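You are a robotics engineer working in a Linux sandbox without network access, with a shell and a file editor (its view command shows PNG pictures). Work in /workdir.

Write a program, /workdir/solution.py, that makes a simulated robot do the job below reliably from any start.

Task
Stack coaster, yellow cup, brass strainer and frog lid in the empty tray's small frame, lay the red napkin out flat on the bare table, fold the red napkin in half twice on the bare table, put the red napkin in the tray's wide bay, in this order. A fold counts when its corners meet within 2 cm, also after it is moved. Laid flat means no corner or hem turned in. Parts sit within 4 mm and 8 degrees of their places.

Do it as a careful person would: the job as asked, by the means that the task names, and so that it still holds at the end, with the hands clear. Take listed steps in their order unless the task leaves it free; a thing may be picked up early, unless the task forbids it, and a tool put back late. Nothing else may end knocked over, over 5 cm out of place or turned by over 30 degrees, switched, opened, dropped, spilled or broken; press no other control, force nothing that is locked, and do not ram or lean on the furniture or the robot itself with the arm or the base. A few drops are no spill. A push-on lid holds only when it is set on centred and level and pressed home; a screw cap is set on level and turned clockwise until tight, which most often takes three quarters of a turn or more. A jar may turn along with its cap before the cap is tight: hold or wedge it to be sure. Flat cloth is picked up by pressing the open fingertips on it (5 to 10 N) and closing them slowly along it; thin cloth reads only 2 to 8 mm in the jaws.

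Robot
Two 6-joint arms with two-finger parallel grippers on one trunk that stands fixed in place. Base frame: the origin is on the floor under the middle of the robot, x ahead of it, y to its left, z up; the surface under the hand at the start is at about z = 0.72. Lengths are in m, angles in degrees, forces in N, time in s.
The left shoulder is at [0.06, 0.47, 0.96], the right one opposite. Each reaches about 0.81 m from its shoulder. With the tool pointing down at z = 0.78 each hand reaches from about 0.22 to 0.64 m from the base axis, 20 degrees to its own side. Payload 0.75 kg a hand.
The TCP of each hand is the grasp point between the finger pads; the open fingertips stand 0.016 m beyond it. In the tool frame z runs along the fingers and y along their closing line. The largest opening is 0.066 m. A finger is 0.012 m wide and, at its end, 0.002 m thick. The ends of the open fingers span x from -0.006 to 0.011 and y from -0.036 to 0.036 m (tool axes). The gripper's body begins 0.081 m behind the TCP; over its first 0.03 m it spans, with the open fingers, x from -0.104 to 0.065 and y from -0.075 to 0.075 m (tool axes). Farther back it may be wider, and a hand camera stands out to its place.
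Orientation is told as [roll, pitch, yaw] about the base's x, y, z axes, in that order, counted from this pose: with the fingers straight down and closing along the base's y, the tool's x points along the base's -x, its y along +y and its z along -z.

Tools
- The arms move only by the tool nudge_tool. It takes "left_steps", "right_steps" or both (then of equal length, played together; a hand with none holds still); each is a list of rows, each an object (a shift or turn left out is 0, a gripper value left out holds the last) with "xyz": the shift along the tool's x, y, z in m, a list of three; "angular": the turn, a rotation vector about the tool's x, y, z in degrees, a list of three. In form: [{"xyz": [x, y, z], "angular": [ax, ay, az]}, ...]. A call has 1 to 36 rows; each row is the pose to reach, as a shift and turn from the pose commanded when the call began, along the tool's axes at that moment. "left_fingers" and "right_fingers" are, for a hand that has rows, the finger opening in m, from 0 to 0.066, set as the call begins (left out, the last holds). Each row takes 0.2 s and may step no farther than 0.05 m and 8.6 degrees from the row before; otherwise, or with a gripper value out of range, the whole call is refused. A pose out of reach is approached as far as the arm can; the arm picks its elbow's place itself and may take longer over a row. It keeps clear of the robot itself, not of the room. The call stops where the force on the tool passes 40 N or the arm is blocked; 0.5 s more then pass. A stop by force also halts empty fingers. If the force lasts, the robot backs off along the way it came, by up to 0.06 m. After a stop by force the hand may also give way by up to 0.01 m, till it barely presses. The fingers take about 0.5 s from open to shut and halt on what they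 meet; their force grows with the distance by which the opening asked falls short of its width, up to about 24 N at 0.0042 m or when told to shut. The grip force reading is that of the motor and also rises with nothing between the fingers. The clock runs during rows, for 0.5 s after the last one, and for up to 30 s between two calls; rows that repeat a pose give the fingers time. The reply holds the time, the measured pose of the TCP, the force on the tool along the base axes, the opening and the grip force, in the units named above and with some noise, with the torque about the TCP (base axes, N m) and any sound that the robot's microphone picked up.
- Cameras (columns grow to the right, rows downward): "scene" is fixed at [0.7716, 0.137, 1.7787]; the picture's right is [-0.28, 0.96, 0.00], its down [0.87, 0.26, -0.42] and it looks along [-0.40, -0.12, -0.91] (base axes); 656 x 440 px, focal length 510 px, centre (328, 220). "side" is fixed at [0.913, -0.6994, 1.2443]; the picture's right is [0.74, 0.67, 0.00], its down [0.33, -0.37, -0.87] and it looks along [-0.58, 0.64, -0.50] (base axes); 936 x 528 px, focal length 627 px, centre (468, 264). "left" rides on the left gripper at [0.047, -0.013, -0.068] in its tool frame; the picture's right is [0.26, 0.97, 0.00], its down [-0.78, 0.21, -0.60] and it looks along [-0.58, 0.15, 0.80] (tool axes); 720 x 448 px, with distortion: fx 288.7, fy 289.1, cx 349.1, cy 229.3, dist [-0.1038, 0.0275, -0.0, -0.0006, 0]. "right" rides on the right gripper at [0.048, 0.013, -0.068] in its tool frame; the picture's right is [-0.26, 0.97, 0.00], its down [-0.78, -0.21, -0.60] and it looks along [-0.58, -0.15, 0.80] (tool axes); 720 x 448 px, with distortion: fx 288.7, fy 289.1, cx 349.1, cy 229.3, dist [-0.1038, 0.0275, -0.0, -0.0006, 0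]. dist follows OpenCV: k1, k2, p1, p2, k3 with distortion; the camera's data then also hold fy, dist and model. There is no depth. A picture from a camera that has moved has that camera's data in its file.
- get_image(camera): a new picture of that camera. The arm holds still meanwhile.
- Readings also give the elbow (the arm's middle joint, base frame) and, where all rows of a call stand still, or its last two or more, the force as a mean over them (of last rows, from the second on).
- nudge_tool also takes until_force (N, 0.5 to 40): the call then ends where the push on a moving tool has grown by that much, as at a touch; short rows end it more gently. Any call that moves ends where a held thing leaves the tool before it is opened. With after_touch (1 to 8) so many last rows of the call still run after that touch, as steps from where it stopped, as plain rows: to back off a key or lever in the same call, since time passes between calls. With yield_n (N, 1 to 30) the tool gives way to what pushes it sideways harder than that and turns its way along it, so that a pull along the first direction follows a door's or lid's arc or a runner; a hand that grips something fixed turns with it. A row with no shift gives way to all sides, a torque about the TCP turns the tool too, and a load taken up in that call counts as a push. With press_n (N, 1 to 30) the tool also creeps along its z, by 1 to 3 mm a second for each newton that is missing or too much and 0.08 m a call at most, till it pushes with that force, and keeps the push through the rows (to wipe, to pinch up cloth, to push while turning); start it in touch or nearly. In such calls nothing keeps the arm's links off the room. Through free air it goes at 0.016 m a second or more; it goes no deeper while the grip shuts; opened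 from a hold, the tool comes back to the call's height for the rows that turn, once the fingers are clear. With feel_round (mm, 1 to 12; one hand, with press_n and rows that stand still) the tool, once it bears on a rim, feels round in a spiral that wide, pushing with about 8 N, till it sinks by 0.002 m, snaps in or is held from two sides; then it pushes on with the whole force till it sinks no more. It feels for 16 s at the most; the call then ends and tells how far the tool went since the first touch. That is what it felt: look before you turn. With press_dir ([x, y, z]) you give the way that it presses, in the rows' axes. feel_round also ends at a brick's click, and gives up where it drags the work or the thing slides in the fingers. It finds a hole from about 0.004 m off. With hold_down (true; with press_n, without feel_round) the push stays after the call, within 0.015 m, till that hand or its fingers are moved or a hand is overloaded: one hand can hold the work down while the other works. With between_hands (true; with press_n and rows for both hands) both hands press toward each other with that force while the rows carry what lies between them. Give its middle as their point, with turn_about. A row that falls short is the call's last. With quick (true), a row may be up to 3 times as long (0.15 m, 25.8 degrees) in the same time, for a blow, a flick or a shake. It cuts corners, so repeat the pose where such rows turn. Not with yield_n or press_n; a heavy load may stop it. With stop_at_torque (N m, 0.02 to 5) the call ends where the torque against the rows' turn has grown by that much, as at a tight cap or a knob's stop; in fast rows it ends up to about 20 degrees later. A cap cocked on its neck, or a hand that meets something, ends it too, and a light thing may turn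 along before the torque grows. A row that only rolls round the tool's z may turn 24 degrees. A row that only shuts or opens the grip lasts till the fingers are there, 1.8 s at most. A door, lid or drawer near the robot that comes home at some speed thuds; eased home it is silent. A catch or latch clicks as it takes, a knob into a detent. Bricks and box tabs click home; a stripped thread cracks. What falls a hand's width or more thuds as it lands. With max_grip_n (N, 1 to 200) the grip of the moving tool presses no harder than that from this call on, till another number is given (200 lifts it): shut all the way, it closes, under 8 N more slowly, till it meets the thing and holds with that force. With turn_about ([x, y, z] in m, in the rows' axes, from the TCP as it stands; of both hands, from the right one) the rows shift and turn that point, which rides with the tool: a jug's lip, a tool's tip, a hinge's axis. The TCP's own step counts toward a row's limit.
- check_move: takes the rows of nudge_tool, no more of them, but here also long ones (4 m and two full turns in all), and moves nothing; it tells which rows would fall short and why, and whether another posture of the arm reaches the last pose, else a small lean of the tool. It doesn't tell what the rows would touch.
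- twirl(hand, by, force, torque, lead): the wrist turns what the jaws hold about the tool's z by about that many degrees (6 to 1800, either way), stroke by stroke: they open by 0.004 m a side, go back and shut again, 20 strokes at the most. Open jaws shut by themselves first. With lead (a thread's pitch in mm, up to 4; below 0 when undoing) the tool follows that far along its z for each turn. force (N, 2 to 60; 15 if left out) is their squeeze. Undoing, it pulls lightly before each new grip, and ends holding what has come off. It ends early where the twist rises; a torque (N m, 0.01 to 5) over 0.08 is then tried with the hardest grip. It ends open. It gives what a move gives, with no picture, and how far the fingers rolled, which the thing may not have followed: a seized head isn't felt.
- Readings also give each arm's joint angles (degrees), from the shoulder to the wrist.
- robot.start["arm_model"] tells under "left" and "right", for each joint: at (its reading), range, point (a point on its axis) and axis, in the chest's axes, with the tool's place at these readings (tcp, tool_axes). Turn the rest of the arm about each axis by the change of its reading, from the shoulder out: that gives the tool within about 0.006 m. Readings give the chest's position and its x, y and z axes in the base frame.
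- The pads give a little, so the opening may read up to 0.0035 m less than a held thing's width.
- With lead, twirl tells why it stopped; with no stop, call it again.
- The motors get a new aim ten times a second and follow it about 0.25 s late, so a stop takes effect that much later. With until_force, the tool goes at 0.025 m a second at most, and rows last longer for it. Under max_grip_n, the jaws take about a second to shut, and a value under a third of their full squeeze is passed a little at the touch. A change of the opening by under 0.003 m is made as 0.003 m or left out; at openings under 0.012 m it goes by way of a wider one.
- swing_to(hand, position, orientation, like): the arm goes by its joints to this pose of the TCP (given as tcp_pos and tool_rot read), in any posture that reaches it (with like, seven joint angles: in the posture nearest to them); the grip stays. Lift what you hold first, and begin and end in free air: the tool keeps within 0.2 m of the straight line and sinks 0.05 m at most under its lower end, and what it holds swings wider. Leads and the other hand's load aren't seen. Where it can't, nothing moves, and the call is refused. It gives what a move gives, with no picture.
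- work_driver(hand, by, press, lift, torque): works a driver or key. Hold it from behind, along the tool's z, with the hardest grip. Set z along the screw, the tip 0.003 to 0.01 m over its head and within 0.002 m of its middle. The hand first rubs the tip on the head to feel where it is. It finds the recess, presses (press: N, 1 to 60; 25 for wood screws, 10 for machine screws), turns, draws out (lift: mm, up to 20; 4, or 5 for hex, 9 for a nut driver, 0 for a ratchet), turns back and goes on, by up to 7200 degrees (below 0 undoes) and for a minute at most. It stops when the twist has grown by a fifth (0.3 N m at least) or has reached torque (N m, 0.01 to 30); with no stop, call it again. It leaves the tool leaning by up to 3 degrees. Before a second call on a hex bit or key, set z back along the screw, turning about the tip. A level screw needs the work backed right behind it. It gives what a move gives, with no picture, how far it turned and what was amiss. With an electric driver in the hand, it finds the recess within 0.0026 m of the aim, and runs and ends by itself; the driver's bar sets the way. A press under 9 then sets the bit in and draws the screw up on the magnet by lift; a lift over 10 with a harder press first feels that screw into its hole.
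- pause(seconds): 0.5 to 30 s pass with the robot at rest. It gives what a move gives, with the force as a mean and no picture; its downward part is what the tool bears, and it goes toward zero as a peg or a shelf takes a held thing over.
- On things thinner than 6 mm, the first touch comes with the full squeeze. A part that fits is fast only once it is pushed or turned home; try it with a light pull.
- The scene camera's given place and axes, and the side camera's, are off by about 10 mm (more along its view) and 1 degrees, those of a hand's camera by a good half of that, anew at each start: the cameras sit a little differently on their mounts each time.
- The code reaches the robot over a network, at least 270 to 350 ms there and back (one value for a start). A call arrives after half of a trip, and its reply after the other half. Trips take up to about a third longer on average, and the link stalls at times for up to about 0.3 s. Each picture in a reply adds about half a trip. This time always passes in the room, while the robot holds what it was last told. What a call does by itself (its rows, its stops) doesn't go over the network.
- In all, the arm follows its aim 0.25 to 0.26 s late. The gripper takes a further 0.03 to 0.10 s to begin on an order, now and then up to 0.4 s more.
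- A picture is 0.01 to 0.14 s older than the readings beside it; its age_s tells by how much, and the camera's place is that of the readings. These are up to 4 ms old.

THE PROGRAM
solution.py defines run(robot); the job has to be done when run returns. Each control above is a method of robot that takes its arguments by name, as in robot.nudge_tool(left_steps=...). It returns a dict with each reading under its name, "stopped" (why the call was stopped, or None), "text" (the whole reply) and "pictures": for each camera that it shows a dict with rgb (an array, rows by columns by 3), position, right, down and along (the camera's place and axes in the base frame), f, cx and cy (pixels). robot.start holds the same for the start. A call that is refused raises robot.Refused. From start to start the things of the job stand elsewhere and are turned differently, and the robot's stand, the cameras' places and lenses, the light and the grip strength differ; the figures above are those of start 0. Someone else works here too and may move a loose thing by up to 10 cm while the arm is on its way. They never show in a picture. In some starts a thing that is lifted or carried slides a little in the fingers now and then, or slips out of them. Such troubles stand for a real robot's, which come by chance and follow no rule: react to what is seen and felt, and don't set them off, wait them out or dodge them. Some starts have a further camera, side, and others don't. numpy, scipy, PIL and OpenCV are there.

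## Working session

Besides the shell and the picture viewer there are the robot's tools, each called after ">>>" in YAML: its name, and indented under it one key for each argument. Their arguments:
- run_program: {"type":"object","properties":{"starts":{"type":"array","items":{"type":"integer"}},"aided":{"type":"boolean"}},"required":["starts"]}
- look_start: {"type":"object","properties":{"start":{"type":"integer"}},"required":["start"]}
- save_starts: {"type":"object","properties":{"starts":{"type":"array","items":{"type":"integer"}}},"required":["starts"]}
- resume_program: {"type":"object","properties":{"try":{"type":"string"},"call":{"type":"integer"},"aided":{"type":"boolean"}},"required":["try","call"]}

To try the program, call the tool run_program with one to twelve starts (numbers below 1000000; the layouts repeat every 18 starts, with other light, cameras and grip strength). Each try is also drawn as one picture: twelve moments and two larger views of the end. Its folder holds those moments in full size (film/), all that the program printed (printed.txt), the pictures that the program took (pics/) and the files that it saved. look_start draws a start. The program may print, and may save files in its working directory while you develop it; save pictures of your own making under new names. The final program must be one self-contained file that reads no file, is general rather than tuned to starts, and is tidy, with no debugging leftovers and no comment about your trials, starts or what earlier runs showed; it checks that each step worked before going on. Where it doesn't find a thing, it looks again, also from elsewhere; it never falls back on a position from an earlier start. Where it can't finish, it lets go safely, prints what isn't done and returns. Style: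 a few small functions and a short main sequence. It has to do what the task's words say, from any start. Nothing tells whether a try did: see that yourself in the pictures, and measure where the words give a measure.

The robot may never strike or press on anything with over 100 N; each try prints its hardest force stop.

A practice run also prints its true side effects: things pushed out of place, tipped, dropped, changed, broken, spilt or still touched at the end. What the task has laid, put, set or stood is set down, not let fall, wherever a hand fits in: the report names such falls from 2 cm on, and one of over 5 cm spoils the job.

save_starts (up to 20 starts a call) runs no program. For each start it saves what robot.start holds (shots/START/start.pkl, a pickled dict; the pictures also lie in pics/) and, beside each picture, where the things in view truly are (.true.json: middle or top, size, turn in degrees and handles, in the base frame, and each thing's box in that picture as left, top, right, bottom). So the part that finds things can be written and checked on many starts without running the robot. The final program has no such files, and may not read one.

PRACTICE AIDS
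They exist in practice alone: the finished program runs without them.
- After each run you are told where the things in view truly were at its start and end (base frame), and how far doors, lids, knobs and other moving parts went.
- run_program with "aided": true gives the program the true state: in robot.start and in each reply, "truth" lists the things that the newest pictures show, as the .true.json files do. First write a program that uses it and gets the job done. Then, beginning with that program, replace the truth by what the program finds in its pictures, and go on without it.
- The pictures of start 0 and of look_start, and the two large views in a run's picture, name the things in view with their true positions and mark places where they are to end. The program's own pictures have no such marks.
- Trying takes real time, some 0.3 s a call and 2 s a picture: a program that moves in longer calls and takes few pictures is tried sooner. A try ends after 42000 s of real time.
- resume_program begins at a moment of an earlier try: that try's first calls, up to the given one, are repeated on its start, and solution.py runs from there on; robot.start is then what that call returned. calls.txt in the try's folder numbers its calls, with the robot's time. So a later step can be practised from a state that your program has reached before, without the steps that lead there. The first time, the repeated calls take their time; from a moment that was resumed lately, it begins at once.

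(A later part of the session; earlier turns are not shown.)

```bash
cd /workdir && wc -l src/*.py && cat src/f_cloth.py src/g_lay.py
```

```text
  109 src/a_base.py
   90 src/b1_room.py
  261 src/b2_robot.py
  270 src/c_vision.py
  158 src/d_survey.py
  211 src/e_stack.py
  145 src/f_cloth.py
  132 src/g_lay.py
  209 src/h_fold.py
  216 src/h_turn.py
   29 src/i_main.py
 1830 total


# ---------------------------------------------------------------- seeing and gripping the napkin

SIDE = 0.268                 # length of a hem as it lies
HOLD = 0.121                 # half the distance between two hands that hold a hem by its corners


class Outline:
    """The napkin's outline in a square area of a picture, taken to lie at a height over the table."""

    def __init__(self, view, middle, half, height=0.003):
        cell = max(0.0007, half / 280)
        points = grid(middle[:2] - half, middle[:2] + half, cell, height)
        tints, seen = view.from_above(points)
        red = ndimage.binary_opening(seen & (tints[..., 0] - tints[..., 1] > (.2 if isinstance(view.mount, Arm) else .4)))
        rims = cv2.findContours(red.astype(np.uint8), cv2.RETR_EXTERNAL, cv2.CHAIN_APPROX_NONE)[0]
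        rim = max(rims, key=cv2.contourArea, default=np.zeros((1, 1, 2), np.int32))
        column, row = rim[:, 0].T
        run = np.r_[0, np.cumsum(norm(np.diff(points[row, column], axis=0)))]
        even = np.searchsorted(run, np.arange(0, run[-1] + 1e-6, 0.001)).clip(0, len(run) - 1)
        self.rim = points[row, column][even]
        self.real = ndimage.binary_erosion(seen, iterations=4)[row, column][even]
        self.area = cv2.contourArea(rim) * cell ** 2
        inside = cv2.fillPoly(np.zeros(red.shape, np.uint8), [rim], 1)
        self.middle = points[inside > 0].mean(0)
        self.inner = points[::4, ::4][ndimage.distance_transform_edt(inside)[::4, ::4] * cell > .026]

    def tips(self, span=22, widest=125):
        """Its corners anticlockwise, each a point and the heading into the cloth, as judged over span mm of rim."""
        back, ahead = (unit(np.roll(self.rim, step, 0) - self.rim) for step in (span, -span))
        sharp = np.where(np.cross(ahead, back)[:, 2] > 0, dot(back, ahead), -1) + 1e-9 * np.arange(len(back))
        peaks = (sharp == ndimage.maximum_filter1d(sharp, 2 * span, mode="wrap")) & (sharp > np.cos(np.radians(widest)))
        found = []
        for index in np.flatnonzero(peaks & ndimage.minimum_filter1d(self.real, span, mode="wrap")):
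            near, inward = np.take(self.rim, index + np.arange(-6, 7), 0, mode="wrap"), back[index] + ahead[index]
            found.append((near[np.argmin(near @ inward)], heading(inward)))
        return found

    def tip_near(self, point, within, **options):
        """The corner that is nearest to a point, or None."""
        near = [tip for tip in self.tips(**options) if norm((tip[0] - point)[:2]) < within]
        return min(near, key=lambda tip: norm((tip[0] - point)[:2]), default=None)

    def farthest(self, corner, way):
        """The point of the rim near a corner that lies farthest along a way; None if that is out of sight."""
        near = norm((self.rim - corner)[:, :2]) < .045
        index = np.argmax(self.rim @ way + near)
        return self.rim[index] if near[index] and self.real[index] else None

    def squared(self, corner, ways):
        """Where the two outermost edges near a corner would meet, given the ways out across them; None if hidden."""
        tip = self.farthest(corner, ways.sum(0))
        if tip is None:
            return None
        beyond = (self.rim[self.real & (norm(self.rim - tip) < .03)] - tip) @ ways.T
        return at_height(tip + beyond.max(0) @ ways, 0)

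    def fills(self, length, width, slack):
        """Whether it is about a rectangle of this size."""
        size = sorted(cv2.minAreaRect(self.rim[:, :2].astype(np.float32))[1])
        return np.allclose(size, [width, length], atol=slack) and self.area > (.92 - 6 * slack) * size[0] * size[1]

    def corners(self):
        """Its outermost points near left, near right, far right and far left."""
        yaw = wrap(cv2.minAreaRect(self.rim[:, :2].astype(np.float32))[2], 90)
        return np.array([self.rim[np.argmax(self.rim @ toward(yaw + 135 + 90 * k))] for k in range(4)])


def overview(rig, height=0.003):
    """The napkin's outline in the scene picture."""
    return Outline(look_over(rig), np.array([rig.room.edge + .2, TRAY.place[1] - .3]), 0.5, height)


def pinch_pose(tip, inward, bite, yaw, lean):
    """The fingertips on the table either side of a corner, reaching in from its tip as far as the bite."""
    pose = hand_pose([0, 0, 0], yaw, lean)
    end = apply(pose, np.outer(np.linspace(-.006, .011, 18), [1, 0, 0]))
    low = end[:, 2].min()
    return shifted(pose, at_height(tip + toward(inward) * (bite - max(end[end[:, 2] < low + .003] @ toward(inward))), -low))


def stance(rig, arm, tip, inward, width=0.05, bite=0.023, lean=10, outward=False):
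    """What the easiest pinch of a corner costs, and its pose as a function of the corner's place."""
    options = [(2 * abs(turn_) + abs(tilt - lean), inward + 180 * outward + turn_, tilt)
               for turn_ in range(-30, 31, 5) for tilt in range(-20, 51, 5)]
    poses = np.array([pinch_pose(tip, inward, bite, yaw, tilt) for _, yaw, tilt in options])
    over = rig.room.arm_strain(arm, poses, width)[1].max(1)
    brink = poses[:, 0, 3] - np.abs(poses[:, 0, 1]) * width / 2 < rig.room.edge
    costs = np.array([cost for cost, *_ in options]) + 3000 * np.maximum(over + .003, 0) + NO_WAY * (brink | (over > .005))
    return costs.min(), lambda place: pinch_pose(place, inward, bite, *options[costs.argmin()][1:])


def cheapest(rig, arm, options, width):
    """Of these poses, each with a cost, the best one that the arm can take."""
    over = rig.room.arm_strain(arm, np.array([pose for _, pose in options]), width)[1].max(1)
    return options[np.argmin([cost for cost, _ in options] + 1e4 * np.maximum(over + .008, 0))][1]


def has_cloth(*arms):
    return all(.0006 < arm.width < .012 for arm in arms)


def close_ups(rig, corners, width):
    """Looks at a corner with each hand, and returns where they truly are; None if one is not there."""
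    rig.travel({arm: aimed(at_height(tip, 0), yaw, -5, .08) for arm, (tip, yaw) in corners.items()}, over=.1, grip=width)
    found = {arm: Outline(rig.look(arm), tip, .07).tip_near(tip, .03) for arm, (tip, _) in corners.items()}
    return found if all(found.values()) else None


def sweep(rig, goals, width):
    """Sets the open fingertips on the table and shuts them on the cloth between them."""
    rig.steer(lifted(goals, .03), give=(0.003, 10, 10, 5), grip=width, max_grip_n=200)
    rig.lower(goals, hover=.014, within=.002)
    for arm in goals:
        rig.press(arm, 6, 3)
        arm.floor = np.clip(arm.tip[2] - goals[arm][2, 3] + .001, -.005, .002)
        for force in (6, 4, 3):
            if arm.width > .012:
                rig.press(arm, force, 2, grip=0)
    return has_cloth(*goals)


def pinch_corners(rig, corners):
    """Takes a corner of a single layer in each hand."""
    found = close_ups(rig, {arm: (tip, heading(stance(rig, arm, tip, inward)[1](tip)[:3, 1]) - 90)
                            for arm, (tip, inward) in corners.items()}, 0.05)
    if found is None:
        return False
    plans = {arm: stance(rig, arm, found[arm][0], corners[arm][1]) for arm in found}
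    return all(cost < NO_WAY for cost, _ in plans.values()) and sweep(
        rig, {arm: pose(found[arm][0]) for arm, (_, pose) in plans.items()}, 0.05)


def let_go(rig, arms, width=0.045):
    """Opens and lifts those of the hands that are not wide open."""
    if arms := [arm for arm in arms if arm.width < .063]:
        rig.stay(arms, grip=width)
        rig.steer(lifted(now(arms), .05), give=FREE, speed=0.08)


def hem(rig, site, ahead, height, lean=10):
    """Both hands holding a hem by its corners, ahead of a point and at a height."""
    return {arm: hand_pose(site + [ahead, HOLD * side, height + arm.floor], -45 * side, lean)
            for arm, side in zip(rig.arms, (1, -1))}


# ---------------------------------------------------------------- laying the napkin out

def lane(room, x, half):
    """The lowest and highest y along which a thing of this half width can be drawn over bare table toward x."""
    free = [y for y in np.arange(DISH.place[1], TRAY.place[1], .005)
            if room.bare([at_height([x + ahead, y], 0) for ahead in np.arange(0, SIDE, .02)], 0.005)]
    if len(free) * .005 < SIDE:
        raise Trouble("there is no room on the table for the napkin")
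    half = min(half, (free[-1] - free[0]) / 2)
    return free[0] + half, free[-1] - half


def lay_site(room):
    """Where the middle of the flat napkin's near hem is to lie."""
    x = max(room.edge + .03, .29)
    return at_height([x, np.clip(0, *lane(room, x, SIDE / 2 + .05))], 0)


def take_wad(rig, arm, wad, yaw):
    """Pinches a wad of the heaped napkin lightly, at about this heading."""
    goal = cheapest(rig, arm, [(abs(turn_) + lean, hand_pose(wad, yaw + turn_, lean))
                               for turn_ in range(-70, 71, 10) for lean in range(0, 41, 5)], .06)
    rig.travel({arm: shifted(goal, UP * .07)}, grip=.06, max_grip_n=12)
    if rig.room.top_near(wad, 0) > TABLE and not still_there(DISH, rig.look(arm)):
        return False
    rig.lower({arm: goal}, hover=.035, within=.002)
    rig.press(arm, 6, 3)
    rig.press(arm, 6, 1, grip=0)
    return arm.width > .002


def draw_out(rig, site):
    """Draws the heap low out of the dish and round a bend, hand after hand, so that two corners trail flat."""
    yaw = DISH.yaw + 90
    wad = at_height(overview(rig, .02).middle + toward(yaw - 10) * .043, .075)
    bend = at_height([site[0] + .075, min(TRAY.place[1] - .225, DISH.place[1] + .39)], .065)
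    way = [*zip(np.linspace(wad, bend - [0, .04, 0], 7), np.linspace(yaw, 88, 7)),
           (bend + [.025, -.01, 0], 70), (bend + [.095, 0, -.015], 50)]
    for arm, about in ((rig.right, 0), (rig.left, -180)):
        part = [(tip, yaw) for tip, yaw in way if norm((tip - arm.shoulder)[:2]) < .7]
        if len(part) < 2 or not take_wad(rig, arm, at_height(part[0][0], .008), part[0][1] + about):
            return
        twist, way = heading(arm.pose[:3, 1]) - 90 - part[0][1], way[len(part) - 1:]
        part.append((at_height(part[-1][0], .015), part[-1][1]))
        rig.steer(*[{arm: hand_pose(tip, yaw + twist, 10)} for tip, yaw in part], speed=0.1, free=False)
        let_go(rig, [arm])
        park(rig)


def lies_flat(room, outline):
    """Whether the napkin lies square to the robot on the bare table, stretched out and with four sharp corners."""
    corners = outline.corners()
    sides, diagonals = (norm(corners - np.roll(corners, step, 0)) for step in (1, 2))
    return (sides.min() > .24 and diagonals.min() > .355 and outline.area > .064 and room.bare(corners, 0)
            and abs(heading(corners[2:].sum(0) - corners[:2].sum(0))) < 12
            and all(outline.tip_near(corner, .008, span=16, widest=115) for corner in corners))


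def in_reach(rig, arm, outline):
    """The corners of the outline that a hand can pinch."""
    return [tip for tip in outline.tips(widest=115) if rig.room.bare([tip[0]], .012) and stance(rig, arm, *tip)[0] < NO_WAY]


def tug(rig, outline, way):
    """Pulls the corner on one side of the napkin outward, which opens it up. False if there is none to pull."""
    arm, edge = rig.left if way > 0 else rig.right, rig.room.edge
    for corner in sorted(in_reach(rig, arm, outline), key=lambda tip: -tip[0] @ toward(way)):
        out = unit(corner[0] - outline.middle)
        goal = np.clip(outline.middle + .26 * out, [edge + .02, DISH.place[1], 0], [edge + .42, TRAY.place[1] - .15, 1])
        if out @ toward(way) > .6 and (goal - corner[0]) @ out > .03:
            goal[2] = min(rig.room.top_near(goal, .05), TABLE + .03) + .02
            if pinch_corners(rig, {arm: corner}):
                rig.steer(lifted(now([arm]), goal[2] - arm.tip[2]), {arm: hand_pose(goal, heading(-out), 10)}, speed=0.08)
            return True
    return False


def near_hem(rig, outline):
    """The corners at both ends of a hem that faces the robot, one for each hand; or None."""
    options = []
    for pair in product(*(in_reach(rig, arm, outline) for arm in rig.arms)):
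        chord = pair[1][0] - pair[0][0]
        first, last = (np.argmin(norm(outline.rim - tip)) for tip, _ in pair)
        rim = np.roll(outline.rim, -first, 0)[:(last - first) % len(outline.rim) + 1]
        bulge, askew = np.abs(np.cross(rim - rim[0], unit(chord))).max(), abs(wrap(heading(chord) + 90))
        if .17 < norm(chord) < .29 and bulge < .045 and askew < 55 and outline.area > .036:
            options.append((norm(chord) - bulge - askew / 1000, dict(zip(rig.arms, pair))))
    return max(options, key=lambda option: option[0], default=(0, None))[1]


def spread(rig, site):
    """Lifts the napkin by the two held corners and lays it down from its far hem to the site."""
    far = min(.345, .675 - site[0])
    rig.steer(lifted(now(rig.arms), .04), speed=0.08)
    rig.steer(hem(rig, site, .08, .15), hem(rig, site, .2, .31, 35), hem(rig, site, far, .30, 55),
              give=(0.003, 15, 20, 15), free=False)
    rig.steer(*[hem(rig, site, *station) for station in ((far - .005, .245, 55), (.205, .21, 35), (.125, .16, 20),
                                                            (.055, .08), (.012, .025))],
              give=(0.002, 15, 20, 15), speed=0.1, free=False)
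    rig.steer(hem(rig, site, .002, .006), speed=0.06, free=False)


def trails_flat(rig, site):
    """Whether the napkin lies stretched out beyond the hands, with both far corners sharp."""
    outline = Outline(rig.look(), site + [SIDE / 2, 0, 0], .22)
    far = [outline.tip_near(site + [.25, side * SIDE / 2, 0], .05, span=16, widest=115) for side in (1, -1)]
    return all(far) and norm(far[0][0] - far[1][0]) > .25 and all(
        norm(tip - arm.tip) > .236 for (tip, _), arm in zip(far, rig.arms))


def lay_out(rig):
    """Lays the napkin out flat on the bare table."""
    ways, laid = cycle((-65, 130, 50, -130)), False
    for attempt in range(14):
        outline, site = overview(rig), lay_site(rig.room)
        if lies_flat(rig.room, outline):
            return
        corners, laid = not laid and near_hem(rig, outline), False
        DBG('hem', corners)
        with suppress(Trouble):
            if norm((outline.middle - DISH.place)[:2]) < .15:
                draw_out(rig, site)
            elif not corners:
                any(tug(rig, outline, next(ways)) for _ in range(4))
            elif laid := pinch_corners(rig, corners):
                spread(rig, site)
                if has_cloth(*rig.arms) and not trails_flat(rig, site):
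                    spread(rig, site)
        let_go(rig, rig.arms)
    raise Trouble("the napkin does not lie flat")
```

```bash
cd /workdir && cat src/h_fold.py src/h_turn.py src/i_main.py
```

```text
# ---------------------------------------------------------------- folding the napkin
# For each fold the hands pinch both ends of the middle line and lift the napkin by it. Then they draw it
# toward the robot and down, so that the two hanging halves come to lie on each other.
P = {}

RIDGE = (0.001, 20, 6, 3)    # how readily hands yield that hold such a line
# Stations of the two draws: distance from the end, height, and tilt of the hands.
FIRST_DRAW = [(.21, .15, 10), (.21, .125, 10), (.16, .095, 10), (.11, .08, 15), (.055, .055, 25), (0, .02, 35)]

# Where a hand pinches: between which corners, how far toward the second one and how far in from the rim;
# the lean that it likes; and by how much the cloth that it draws in from the two sides may differ.
Pinch = namedtuple("Pinch", "corners bias inset lean slack")


def radial(arm, point, line):
    """The heading along a line that points away from the arm's shoulder."""
    outward = heading(point - arm.shoulder)
    return outward + wrap(line - outward, 180)


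def side_axes(corners, pinch):
    """The directions along the side that is to be pinched, and out of the cloth there."""
    first, second = corners[list(pinch.corners)]
    along = unit(second - first)
    return along, np.cross(along, UP) * np.sign(np.cross(along, UP) @ (first - corners.mean(0)))


def side_ends(outlines, corners, pinch):
    """Both ends of the side that is to be pinched, each in the outline for its corner; None where hidden."""
    along, out = side_axes(corners, pinch)
    return [outlines[k].farthest(corners[k], way * along + .3 * out) for k, way in zip(pinch.corners, (-1, 1))]


def corner_outlines(rig, corners, line):
    """The napkin's outline at each corner, as the hand on that side sees it from above."""
    outlines = {}
    for pair in ((0, 1), (3, 2)):
        rig.travel({arm: aimed(at_height(corners[k], 0), radial(arm, corners.mean(0), line), 0, .09)
                    for arm, k in zip(rig.arms, pair)}, over=.07, grip=.06)
        for arm, k in zip(rig.arms, pair):
            outlines[k] = Outline(rig.look(arm), .6 * corners[k] + .4 * corners.mean(0), .14)
    return outlines


def side_middle(outlines, corners, pinch):
    """The point that is to be pinched, or None if the rim is not where it was."""
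    (along, out), ends = side_axes(corners, pinch), side_ends(outlines, corners, pinch)
    if any(end is None for end in ends):
        return None
    middle = np.mean(ends, 0) + along * pinch.bias
    rim = np.vstack([outlines[k].rim[outlines[k].real] for k in pinch.corners]) - middle
    rim = rim[(np.abs(rim @ along) < .03) & (np.abs(rim @ out) < .035)]
    DBG('ends', *pinch.corners, ends, middle, along, out, rim)
    return at_height(middle + out * (np.median(rim @ out) - pinch.inset), .002) if len(rim) > 30 else None


def edge_pose(point, yaw, lean):
    """A hand with the lowest part of its fingertips on a point."""
    return hand_pose(point, yaw, lean) @ frame(position=[-.0025 - .0085 * np.clip(lean / 8, -1, 1), 0, 0])


def line_grips(rig, points, pinches, width):
    """Both hands' poses on two points: in reach, clear of each other and leaning about as they would like."""
    leans, line = np.arange(-50, 51, 5), heading(points[0] - points[1])
    picks = np.indices((len(leans), len(leans))).reshape(2, -1)
    poses = {arm: np.array([edge_pose(point, radial(arm, np.mean(points, 0), line), lean) for lean in leans])[pick]
             for arm, point, pick in zip(rig.arms, points, picks)}
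    strain = rig.room.strain(poses, {arm: width for arm in rig.arms}, rig.arms).max(1)
    best = np.argmin(((leans[picks].T - [pinch.lean for pinch in pinches]) ** 2).sum(1) / 1e6 + strain)
    DBG('grips', leans[picks[:, best]], strain[best], points)
    return {arm: poses[arm][best] for arm in poses} if strain[best] < Room.MARGIN else None


def bear_down(rig, shifts, force, grip=None):
    """Presses the hands on the table while their fingertips swing along it, about the point where the arm gives."""
    swings = {arm: np.r_[shift[:2], 0, np.cross(shift, UP) / .28] for arm, shift in shifts.items()}
    down = -unit(sum(arm.pose[2, :3] for arm in shifts))
    rig.send({arm: [arm.row(nudged(arm.sent, swing * share)) for share in (.5, 1, 1)] for arm, swing in swings.items()},
             grip, {"press_n": force, "press_dir": down.tolist()})


def land(rig, arm, goal, force):
    """Presses the open fingertips on the cloth, again and again until they are centred on the goal."""
    aim, inward = goal, unit((arm.shoulder - goal[:3, 3]) * [1, 1, 0])
    for attempt in range(4):
        for height in (.05, .03)[not attempt:]:
            rig.move(lifted({arm: aim}, height))
        rig.move({arm: aim}, speed=0.04, free=False)
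        bear_down(rig, {arm: inward * force * P.get('k', .0007)}, force)
        miss = (arm.tip - goal[:3, 3]) * [1, 1, 0]
        DBG('land', arm, goal)
        if abs(miss @ goal[:3, 1]) < .0015 and norm(miss) < .004:
            break
        aim = shifted(aim, -miss)


def iron(rig, arm, goal):
    """Presses the cloth flat between the places where the fingers are to pinch it."""
    for width in (.026, .004):
        rig.move(lifted({arm: goal}, .025), grip=width)
        rig.move({arm: goal}, speed=0.04, free=False)
        rig.press(arm, 10, 3)
        rig.move(lifted({arm: goal}, .04))


def pinch_line(rig, goals, width, force, ironed):
    """Shuts both hands on the cloth at once, so that one ridge rises between them."""
    rig.travel(lifted(goals, .04), over=.06, give=RIDGE, grip=width, max_grip_n=200)
    for arm in ironed:
        iron(rig, arm, goals[arm])
        rig.move(lifted({arm: goals[arm]}, .04), grip=width)
    DBG('before', goals, width)
    for arm in sorted(goals, key=lambda arm: goals[arm][0, 3]):
        land(rig, arm, goals[arm], force)
    DBG('stage', goals, width)
    for narrower in np.arange(width - .008, .015, -.0079):
        bear_down(rig, {arm: (goals[arm][:3, 3] - arm.tip) * P.get('gain', .8) for arm in goals}, force, narrower)
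        DBG('stage', goals, width)
    rig.stay(rig.arms, grip=0)


def uneven(rig, before, goals, pinches, width):
    """The hands that hold no cloth, or have not drawn it in alike from both sides."""
    corners, view, arms = before.corners(), rig.look(), []
    after = [Outline(view, corner, .07) for corner in corners]
    for arm, pinch in zip(rig.arms, pinches):
        along, drift = side_axes(corners, pinch)[0], arm.tip - goals[arm][:3, 3]
        ends = zip(side_ends([before] * 4, corners, pinch), side_ends(after, corners, pinch), (1, -1))
        drawn = [way * (now_ - then - drift) @ along for then, now_, way in ends if then is not None and now_ is not None]
        DBG('drawn', arm, drawn)
        even = drawn and np.ptp(drawn) < pinch.slack and abs(np.mean(drawn) + .004 - width / 2) < .0065
        arms += [] if even and has_cloth(arm) else [arm]
    return arms


def pinch_middle(rig, pinches, width, force, ironed=()):
    """Pinches the napkin's middle line; lets go and begins again while the pinch is uneven."""
    for attempt in range(4):
        outline = overview(rig)
        corners = outline.corners()
        outlines = corner_outlines(rig, corners, heading(side_axes(corners, pinches[0])[1]))
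        points = [side_middle(outlines, corners, pinch) for pinch in pinches]
        goals = all(point is not None for point in points) and line_grips(rig, points, pinches, width + .008)
        if goals:
            pinch_line(rig, goals, width, force, ironed)
            ironed = uneven(rig, outline, goals, pinches, width)
            if not ironed or (attempt == 3 and has_cloth(*rig.arms)):
                return True
            bear_down(rig, {arm: 0 * UP for arm in rig.arms}, force, width)
            let_go(rig, rig.arms, width)
    return False


def carried(held, place, yaw, tilt):
    """The hands that hold a line, moved so that it lies at a place across a heading, and tilted toward that."""
    left, right = (pose[:3, 3] for pose in held.values())
    motion = level(place, yaw) @ np.linalg.inv(level(at_height((left + right) / 2, 0), heading(left - right) - 90))
    return {arm: tilted(motion @ pose, yaw, tilt) for arm, pose in held.items()}


def draw_stations(held, end, way):
    return [carried(held, end + [ahead, 0, height], 0, tilt) for ahead, height, tilt in way]


def easiest_end(rig, held, way, ends):
    """Of these ends of a draw, each with a cost, the one for which the hands have to turn aside least."""
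    def cost(option):
        stations = fill(draw_stations(held, option[1], way), 0.04, 12)
        eased, strain = rig.ease(stations, RIDGE)
        twist = max(norm(gap(planned[arm], poses[arm])[1][::2]) for planned, poses in zip(stations, eased) for arm in held)
        return option[0] + 15 * strain + .2 * twist

    return min(ends, key=cost)[1]


def draw_down(rig, way, ends, pull=0.0):
    """Lifts the pinched line, pulls it taut, draws the napkin down toward the robot and lets go."""
    line = rig.left.tip - rig.right.tip
    held = {arm: shifted(arm.pose, unit(line) * pull * side) for arm, side in zip(rig.arms, (1, -1))}
    (ahead, height, tilt), yaw, end = way[0], wrap(heading(line) - 90), easiest_end(rig, held, way, ends)
    first, last = at_height(rig.right.tip + line / 2, height), end + [ahead, 0, height]
    rig.steer(lifted(held, .03), give=RIDGE, speed=0.08)
    rig.steer(lifted(held, height - .005), give=RIDGE, speed=0.08)
    rig.steer(*[carried(held, first + (last - first) * share ** 2, yaw * (1 - share), tilt * share)
                for share in (.25, .5, .75, 1)], give=RIDGE, speed=0.1)
    DBG('over', end)
    rig.steer(*draw_stations(held, end, way[1:]), give=RIDGE, speed=0.06)
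    DBG('down', end)
    rig.stay(rig.arms, grip=.025)
    rig.steer({arm: shifted(arm.pose, [-.012, 0, .03]) for arm in rig.arms}, speed=0.05)
    rig.steer(lifted(now(rig.arms), .05), give=FREE)


def draw_ends(room):
    """Points where the draw can end, each with its distance from the best place, which leaves a gap to the dish."""
    x = max(room.edge + .016, .33)
    low, high = lane(room, x, SIDE / 2 + .012)
    return [(abs(aside - max(.045, low + .07)) + ahead, at_height([x + ahead, aside], 0))
            for aside in np.linspace(max(low, -.1), max(min(high, .12), low), 13) for ahead in (0, .02)]


def fold_once(rig):
    """Folds the flat napkin in half, to one side of the robot's middle."""
    if not pinch_middle(rig, [Pinch(corners, P.get('b1', -.002), .012, 15, .009) for corners in ((0, 3), (1, 2))], .04, 8):
        return False
    draw_down(rig, FIRST_DRAW, draw_ends(rig.room), .007)
    return overview(rig).fills(.283, .143, .018)


# ---------------------------------------------------------------- the second fold, and stowing
# One hand lifts an end of the folded napkin a little by its crease. The other one passes a finger under the raised
# hem and along it to the open corner. So it takes all layers there by their faces, flat and in line.

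# Stations of that finger: distance into the cloth, share of the hem, height and roll; and height of the crease.
SLIDE = [(-.025, 1, .03, 1, .05), (-.008, 1, .014, 1, .05), (.024, 1, .004, 1, .05), (.025, .45, .003, .5, .048),
         (.025, 0, .003, 0, .025)]


class End:
    """The right (side 1) or left end of the folded napkin. Its axes run into the cloth, to the crease and up."""

    def __init__(self, corner, yaw, side, opposite=None):
        self.corner, self.yaw, self.side, self.opposite = at_height(corner, 0), yaw, side, opposite
        self.axes = np.array([toward(yaw), toward(yaw + 90 * side), UP])

    def at(self, *offset):
        return self.corner + np.array(offset) @ self.axes

    def sight(self, view):
        """Puts the open corner where a picture shows it. False if it does not."""
        corner = Outline(view, self.corner, .08, .006).squared(self.corner, -self.axes[:2])
        DBG('sight', self, corner)
        self.corner = self.corner if corner is None else corner
        return corner is not None

    def crease_hand(self, tip, share):
        """The hand that holds the crease, after a share of the turn."""
        return tilted(hand_pose(tip, self.yaw + 190 + 135 * share), self.yaw - 125, 32)

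    def corner_hand(self, tip, tilt, lean, roll=0):
        """The hand that holds the open corner, tilted into the cloth, leaning and rolled away from the crease."""
        return tilted(hand_pose(tip, self.yaw - (90 + roll) * self.side, lean), self.yaw, tilt)


def standing(pose, width, point):
    """The tilted hand, opened to a width, with the middle of its lower fingertip just over a point."""
    edge = apply(pose, [[x, -np.sign(pose[2, 1]) * (width / 2 + .002), 0] for x in (-.006, .011)])
    return shifted(pose, point - np.r_[edge.mean(0)[:2], edge[:, 2].min()])


def pinch_crease(rig, arm, end, guess, along, depth):
    """Presses one fingertip on the table beside the crease's end, and shuts the hand as that wedges under it."""
    rig.travel({arm: aimed(guess, end.yaw + 180, 20, .09)}, grip=.045, max_grip_n=200)
    crease = Outline(rig.look(arm), guess, .07, .006).squared(guess, end.axes[:2] * [[-1], [1]])
    if crease is None:
        return False
    DBG('crease', end, crease)
    goal = cheapest(rig, arm, [(abs(lean - 20) - 3 * tilt, standing(tilted(hand_pose(crease, end.yaw + 180, lean), end.yaw - 90 * end.side, tilt),
                                                          .045, crease + [along, .008, .002] @ end.axes))
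                               for lean in range(5, 46, 5) for tilt in range(15, 41, 5)], .045)
    rig.steer({arm: shifted(goal, UP * .03)})
    rig.lower({arm: goal}, hover=.012, within=.003)
    rig.move({arm: shifted(goal, -end.axes[1] * depth)}, speed=0.04, free=False)
    for width in (.045, .027, .016, 0):
        rig.press(arm, P.get('fm', 5), 3, grip=width)
    end.ear = (arm.tip - crease) @ end.axes[0]
    DBG('pinched', end, arm)
    return has_cloth(arm)


def take_corner(rig, arm, lifter, end):
    """Raises the pinched crease, slides a finger in under it and on to the open corner, and shuts the hand there."""
    def raised(height):
        return {lifter: shifted(pinch, [0, -height ** 2 / .22, height] @ end.axes)}

    def slide(tilt, lean, back, roll):
        run = (lifter.tip - end.corner) @ end.axes[1] - .028
        return [{arm: standing(end.corner_hand(end.corner, tilt, lean - back * rolled, roll * rolled), OPEN,
                               end.at(into, .02 + run * share, height))} | raised(crease)
                for into, share, height, rolled, crease in SLIDE]

    pinch = lifter.pose
    rig.steer(raised(.03), raised(.05), speed=0.05)
    if not (end.sight(rig.look(arm)) and has_cloth(lifter)):
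        rig.steer(raised(.015), speed=0.05)
        return False
    way = min((slide(*angles) for angles in product((57, 53, 49, 45), (10, -5), (0, 12, 24), (0, 15, 30))),
              key=lambda way: max(rig.strain(way), .002))
    for part in (way[:2], way[2:3], way[3:]):
        rig.steer(*part, give=(.001, 5, 10, 10), speed=0.05)
        DBG('slide', end, arm)
    finger = arm.pose[:3, 1] * -np.sign(arm.pose[2, 1]) * arm.width / 2
    end.bite, end.span = end.axes @ (arm.tip + finger - end.corner), (pinch[:3, 3] - arm.tip) @ end.axes[1]
    rig.steer({arm: shifted(arm.pose, .6 * finger)}, give=FREE, grip=0, speed=0.03)
    return has_cloth(arm, lifter)


def slip_off(rig, arm):
    """Opens the hand a little and draws it back along its fingers."""
    rig.stay([arm], grip=.024)
    rig.steer({arm: arm.pose @ frame(position=-UP * .05)}, give=FREE, speed=0.06)


def take_end(rig, side, along, depth, thickness):
    """Takes an end of the folded napkin in both hands, anew while layers are missing. Returns the end, or None."""
    lifter, taker = rig.arms[::side]
    for least in (thickness, thickness, 0):
        corners = overview(rig).corners()
        crease, corner, opposite = corners[[1, 2, 3] if side > 0 else [0, 3, 2]]
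        end = End(corner, heading(side * np.array([1, -1, -1, 1]) @ corners), side, opposite)
        DBG('end', end)
        rig.travel({taker: end.corner_hand(end.at(-.03, -.01, .085), 30, 0)}, grip=OPEN, max_grip_n=200)
        taken = pinch_crease(rig, lifter, end, crease, along, depth) and take_corner(rig, taker, lifter, end)
        DBG('taken', end, taken)
        if taken and taker.width > least:
            return end
        for arm in (taker, lifter):
            slip_off(rig, arm)
    return None


def turn_over(rig, end):
    """Draws the strip along by its held end, turns that over like a page and lays it on the other end.

    How high the end is lifted sets the length of the upper half. If that is short, it drags the lower corner along.
    """
    def hands(angle, radius):
        ray, share = [-np.cos(np.radians(angle)), 0, np.sin(np.radians(angle))] @ far.axes, angle / 180
        tip = far.at(-SIDE / 2, end.bite[1], .004) + ray * radius
        return {rig.left: far.crease_hand(tip + far.axes[1] * (end.span + P.get('span', .003)) + ray * (.008 + .02 * share), share),
                rig.right: far.corner_hand(tip, 60 - 50 * share, 10)}

    def swing(*stations):
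        rig.steer(*[hands(*station) for station in stations], give=(.002, 15, 20, 15), speed=0.06)
        view, lower, before = rig.look(rig.right), End(far.corner, -90, -1), far.corner
        view.clear[:, :int(view.project(rig.right.tip)[0]) + 10] = 0
        lower.sight(view)
        far.corner = lower.corner
        DBG('far', far)
        return far.corner[1] - before[1]

    x, y, _ = end.opposite
    clear = DISH.place[1] + .085 * np.abs(toward(DISH.yaw)).sum()
    far, lift, reach = End([x, min(max(clear + SIDE / 2 + .01, (x - .42) / 2), y)], 90, 1), P.get('lift', .084), P.get('reach', .085)
    swing((20, min(far.corner[1] - SIDE / 2 - rig.right.tip[1] + .02, .09)), (25, .09), (60, .08))
    for attempt in range(3):
        swing((90, lift), (120, lift - .005))
        dragged = swing((145, reach), (165, reach))
        if dragged < .005:
            break
        swing((130, lift - .015))
        lift += dragged / 2
    rig.steer(hands(P.get('last', 171), reach - .002), give=(.002, 15, 20, 15), speed=0.04, free=False)
    DBG('far', far)
    smooth_off(rig, rig.arms, far.axes[0])


def smooth_off(rig, arms, way):
    """Lets go of corners that stand up between the fingers, and wipes them down along a way."""
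    rig.stay(arms, grip=P.get('op', .026))
    DBG('off', arms[-1])
    rig.steer({arm: shifted(arm.pose, way * P.get('wipe', .045) + UP * .004) for arm in arms}, give=(.002, 15, 20, 15), speed=0.04)
    DBG('off', arms[-1])
    rig.steer(lifted(now(arms), .07), give=FREE)


def fold_again(rig):
    """Folds the strip in half."""
    end = take_end(rig, 1, P.get('along2', .025), P.get('deep2', .008), .00175)
    if not end:
        return False
    turn_over(rig, end)
    return overview(rig).fills(.145, .14, .018)


def fold_napkin(rig):
    """Lays the napkin out and folds it twice; begins anew if a fold does not come out."""
    for attempt in range(P.get('tries', 3)):
        lay_out(rig)
        if fold_once(rig) and fold_again(rig):
            return
        let_go(rig, rig.arms)
    raise Trouble("the corners do not meet")


def make_room(rig):
    """Draws the folded napkin away from the stack with two fingertips, if a hand would not fit between them."""
    arm, corners = rig.right, overview(rig).corners()
    by = corners[[0, 3], 1].mean() - TRAY.place[1] + .3
    if by > .015:
        touch = {arm: hand_pose(at_height(corners[1:3].mean(0) + [0, .025, 0], .008), 90)}
        rig.travel(lifted(touch, .03), grip=OPEN)
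        rig.move(touch, speed=0.04, free=False)
        rig.press(arm, 3, 3)
        rig.move({arm: shifted(arm.pose, [0, -by - .01, 0])}, speed=0.04, **arm.pressing(3))
        rig.steer(lifted(now([arm]), .05), give=FREE)


def stow(rig):
    """Lifts the folded napkin by its open corner and lays it down along the diagonal of the tray's wide bay."""
    def hand(back, height, yaw, lean):
        return {rig.left: TRAY.pose @ hand_pose(P.get('tip', [.032, -.006, 0]) + toward(135) * back + UP * height, yaw, lean)}

    make_room(rig)
    end = take_end(rig, -1, P.get('along3', .04), P.get('deep3', .015), .0026)
    if not end:
        raise Trouble("cannot pick up the folded napkin")
    slip_off(rig, rig.right)
    park(rig, [rig.right])
    rig.steer(*[{rig.left: tilted(hand_pose(end.at(along, along, height), end.yaw + turn_, lean), end.yaw - 45, tilt)}
                for along, height, turn_, lean, tilt in ((.035, .07, 60, 5, 40), (.06, .13, 45, 20, 15), (.1, .2, 45, 30, 0))], speed=0.08)
    DBG('carry', 'up')
    rig.travel(hand(.17, .3, -135, 30), over=.3, give=HELD, speed=0.12)
    for way in P.get('bay', [[(.19, .2, -135, 30)], [(.185, .16, -135, 30), (.15, .135, -135, 30), (.09, .1, -125, 25)], [(.035, .055, -110, 20), (0, .028, -100, 15)]]):
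        rig.steer(*[hand(*station) for station in way], give=(.002, 15, 20, 15), speed=0.07)
        DBG('carry', 'lay')
    smooth_off(rig, [rig.left], toward(TRAY.yaw - 15))
    if not overview(rig).fills(.145, .14, .02):
        raise Trouble("the napkin has come unfolded")


def DBG(*a):
    pass


# ---------------------------------------------------------------- the job

def withdraw(rig):
    """Sets down whatever the hands still hold, and takes them clear."""
    for arm in rig.arms:
        if .0006 < arm.width < .059:
            floor = rig.room.top_near(arm.tip, .03) + .003
            rig.move({arm: shifted(arm.pose, UP * min(0, floor - arm.tip[2]))}, speed=0.04, free=False, until_force=10)
            rig.stay([arm], grip=OPEN)
            rig.move(lifted(now([arm]), .06), speed=0.06)
    park(rig)


def run(robot):
    rig = Rig(robot)
    steps = {"find the things": survey,
             **{f"stack the {part.name}": partial(stack, part=part) for part in PARTS},
             "lay out and fold the napkin": fold_napkin,
             "put the napkin in the tray": stow}
    try:
        for name in list(steps):
            steps[name](rig)
            del steps[name]
    except Trouble as trouble:
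        print(f"Not done: {'; '.join(steps)}. Reason: {trouble}.")
        with suppress(Trouble):
            withdraw(rig)
```

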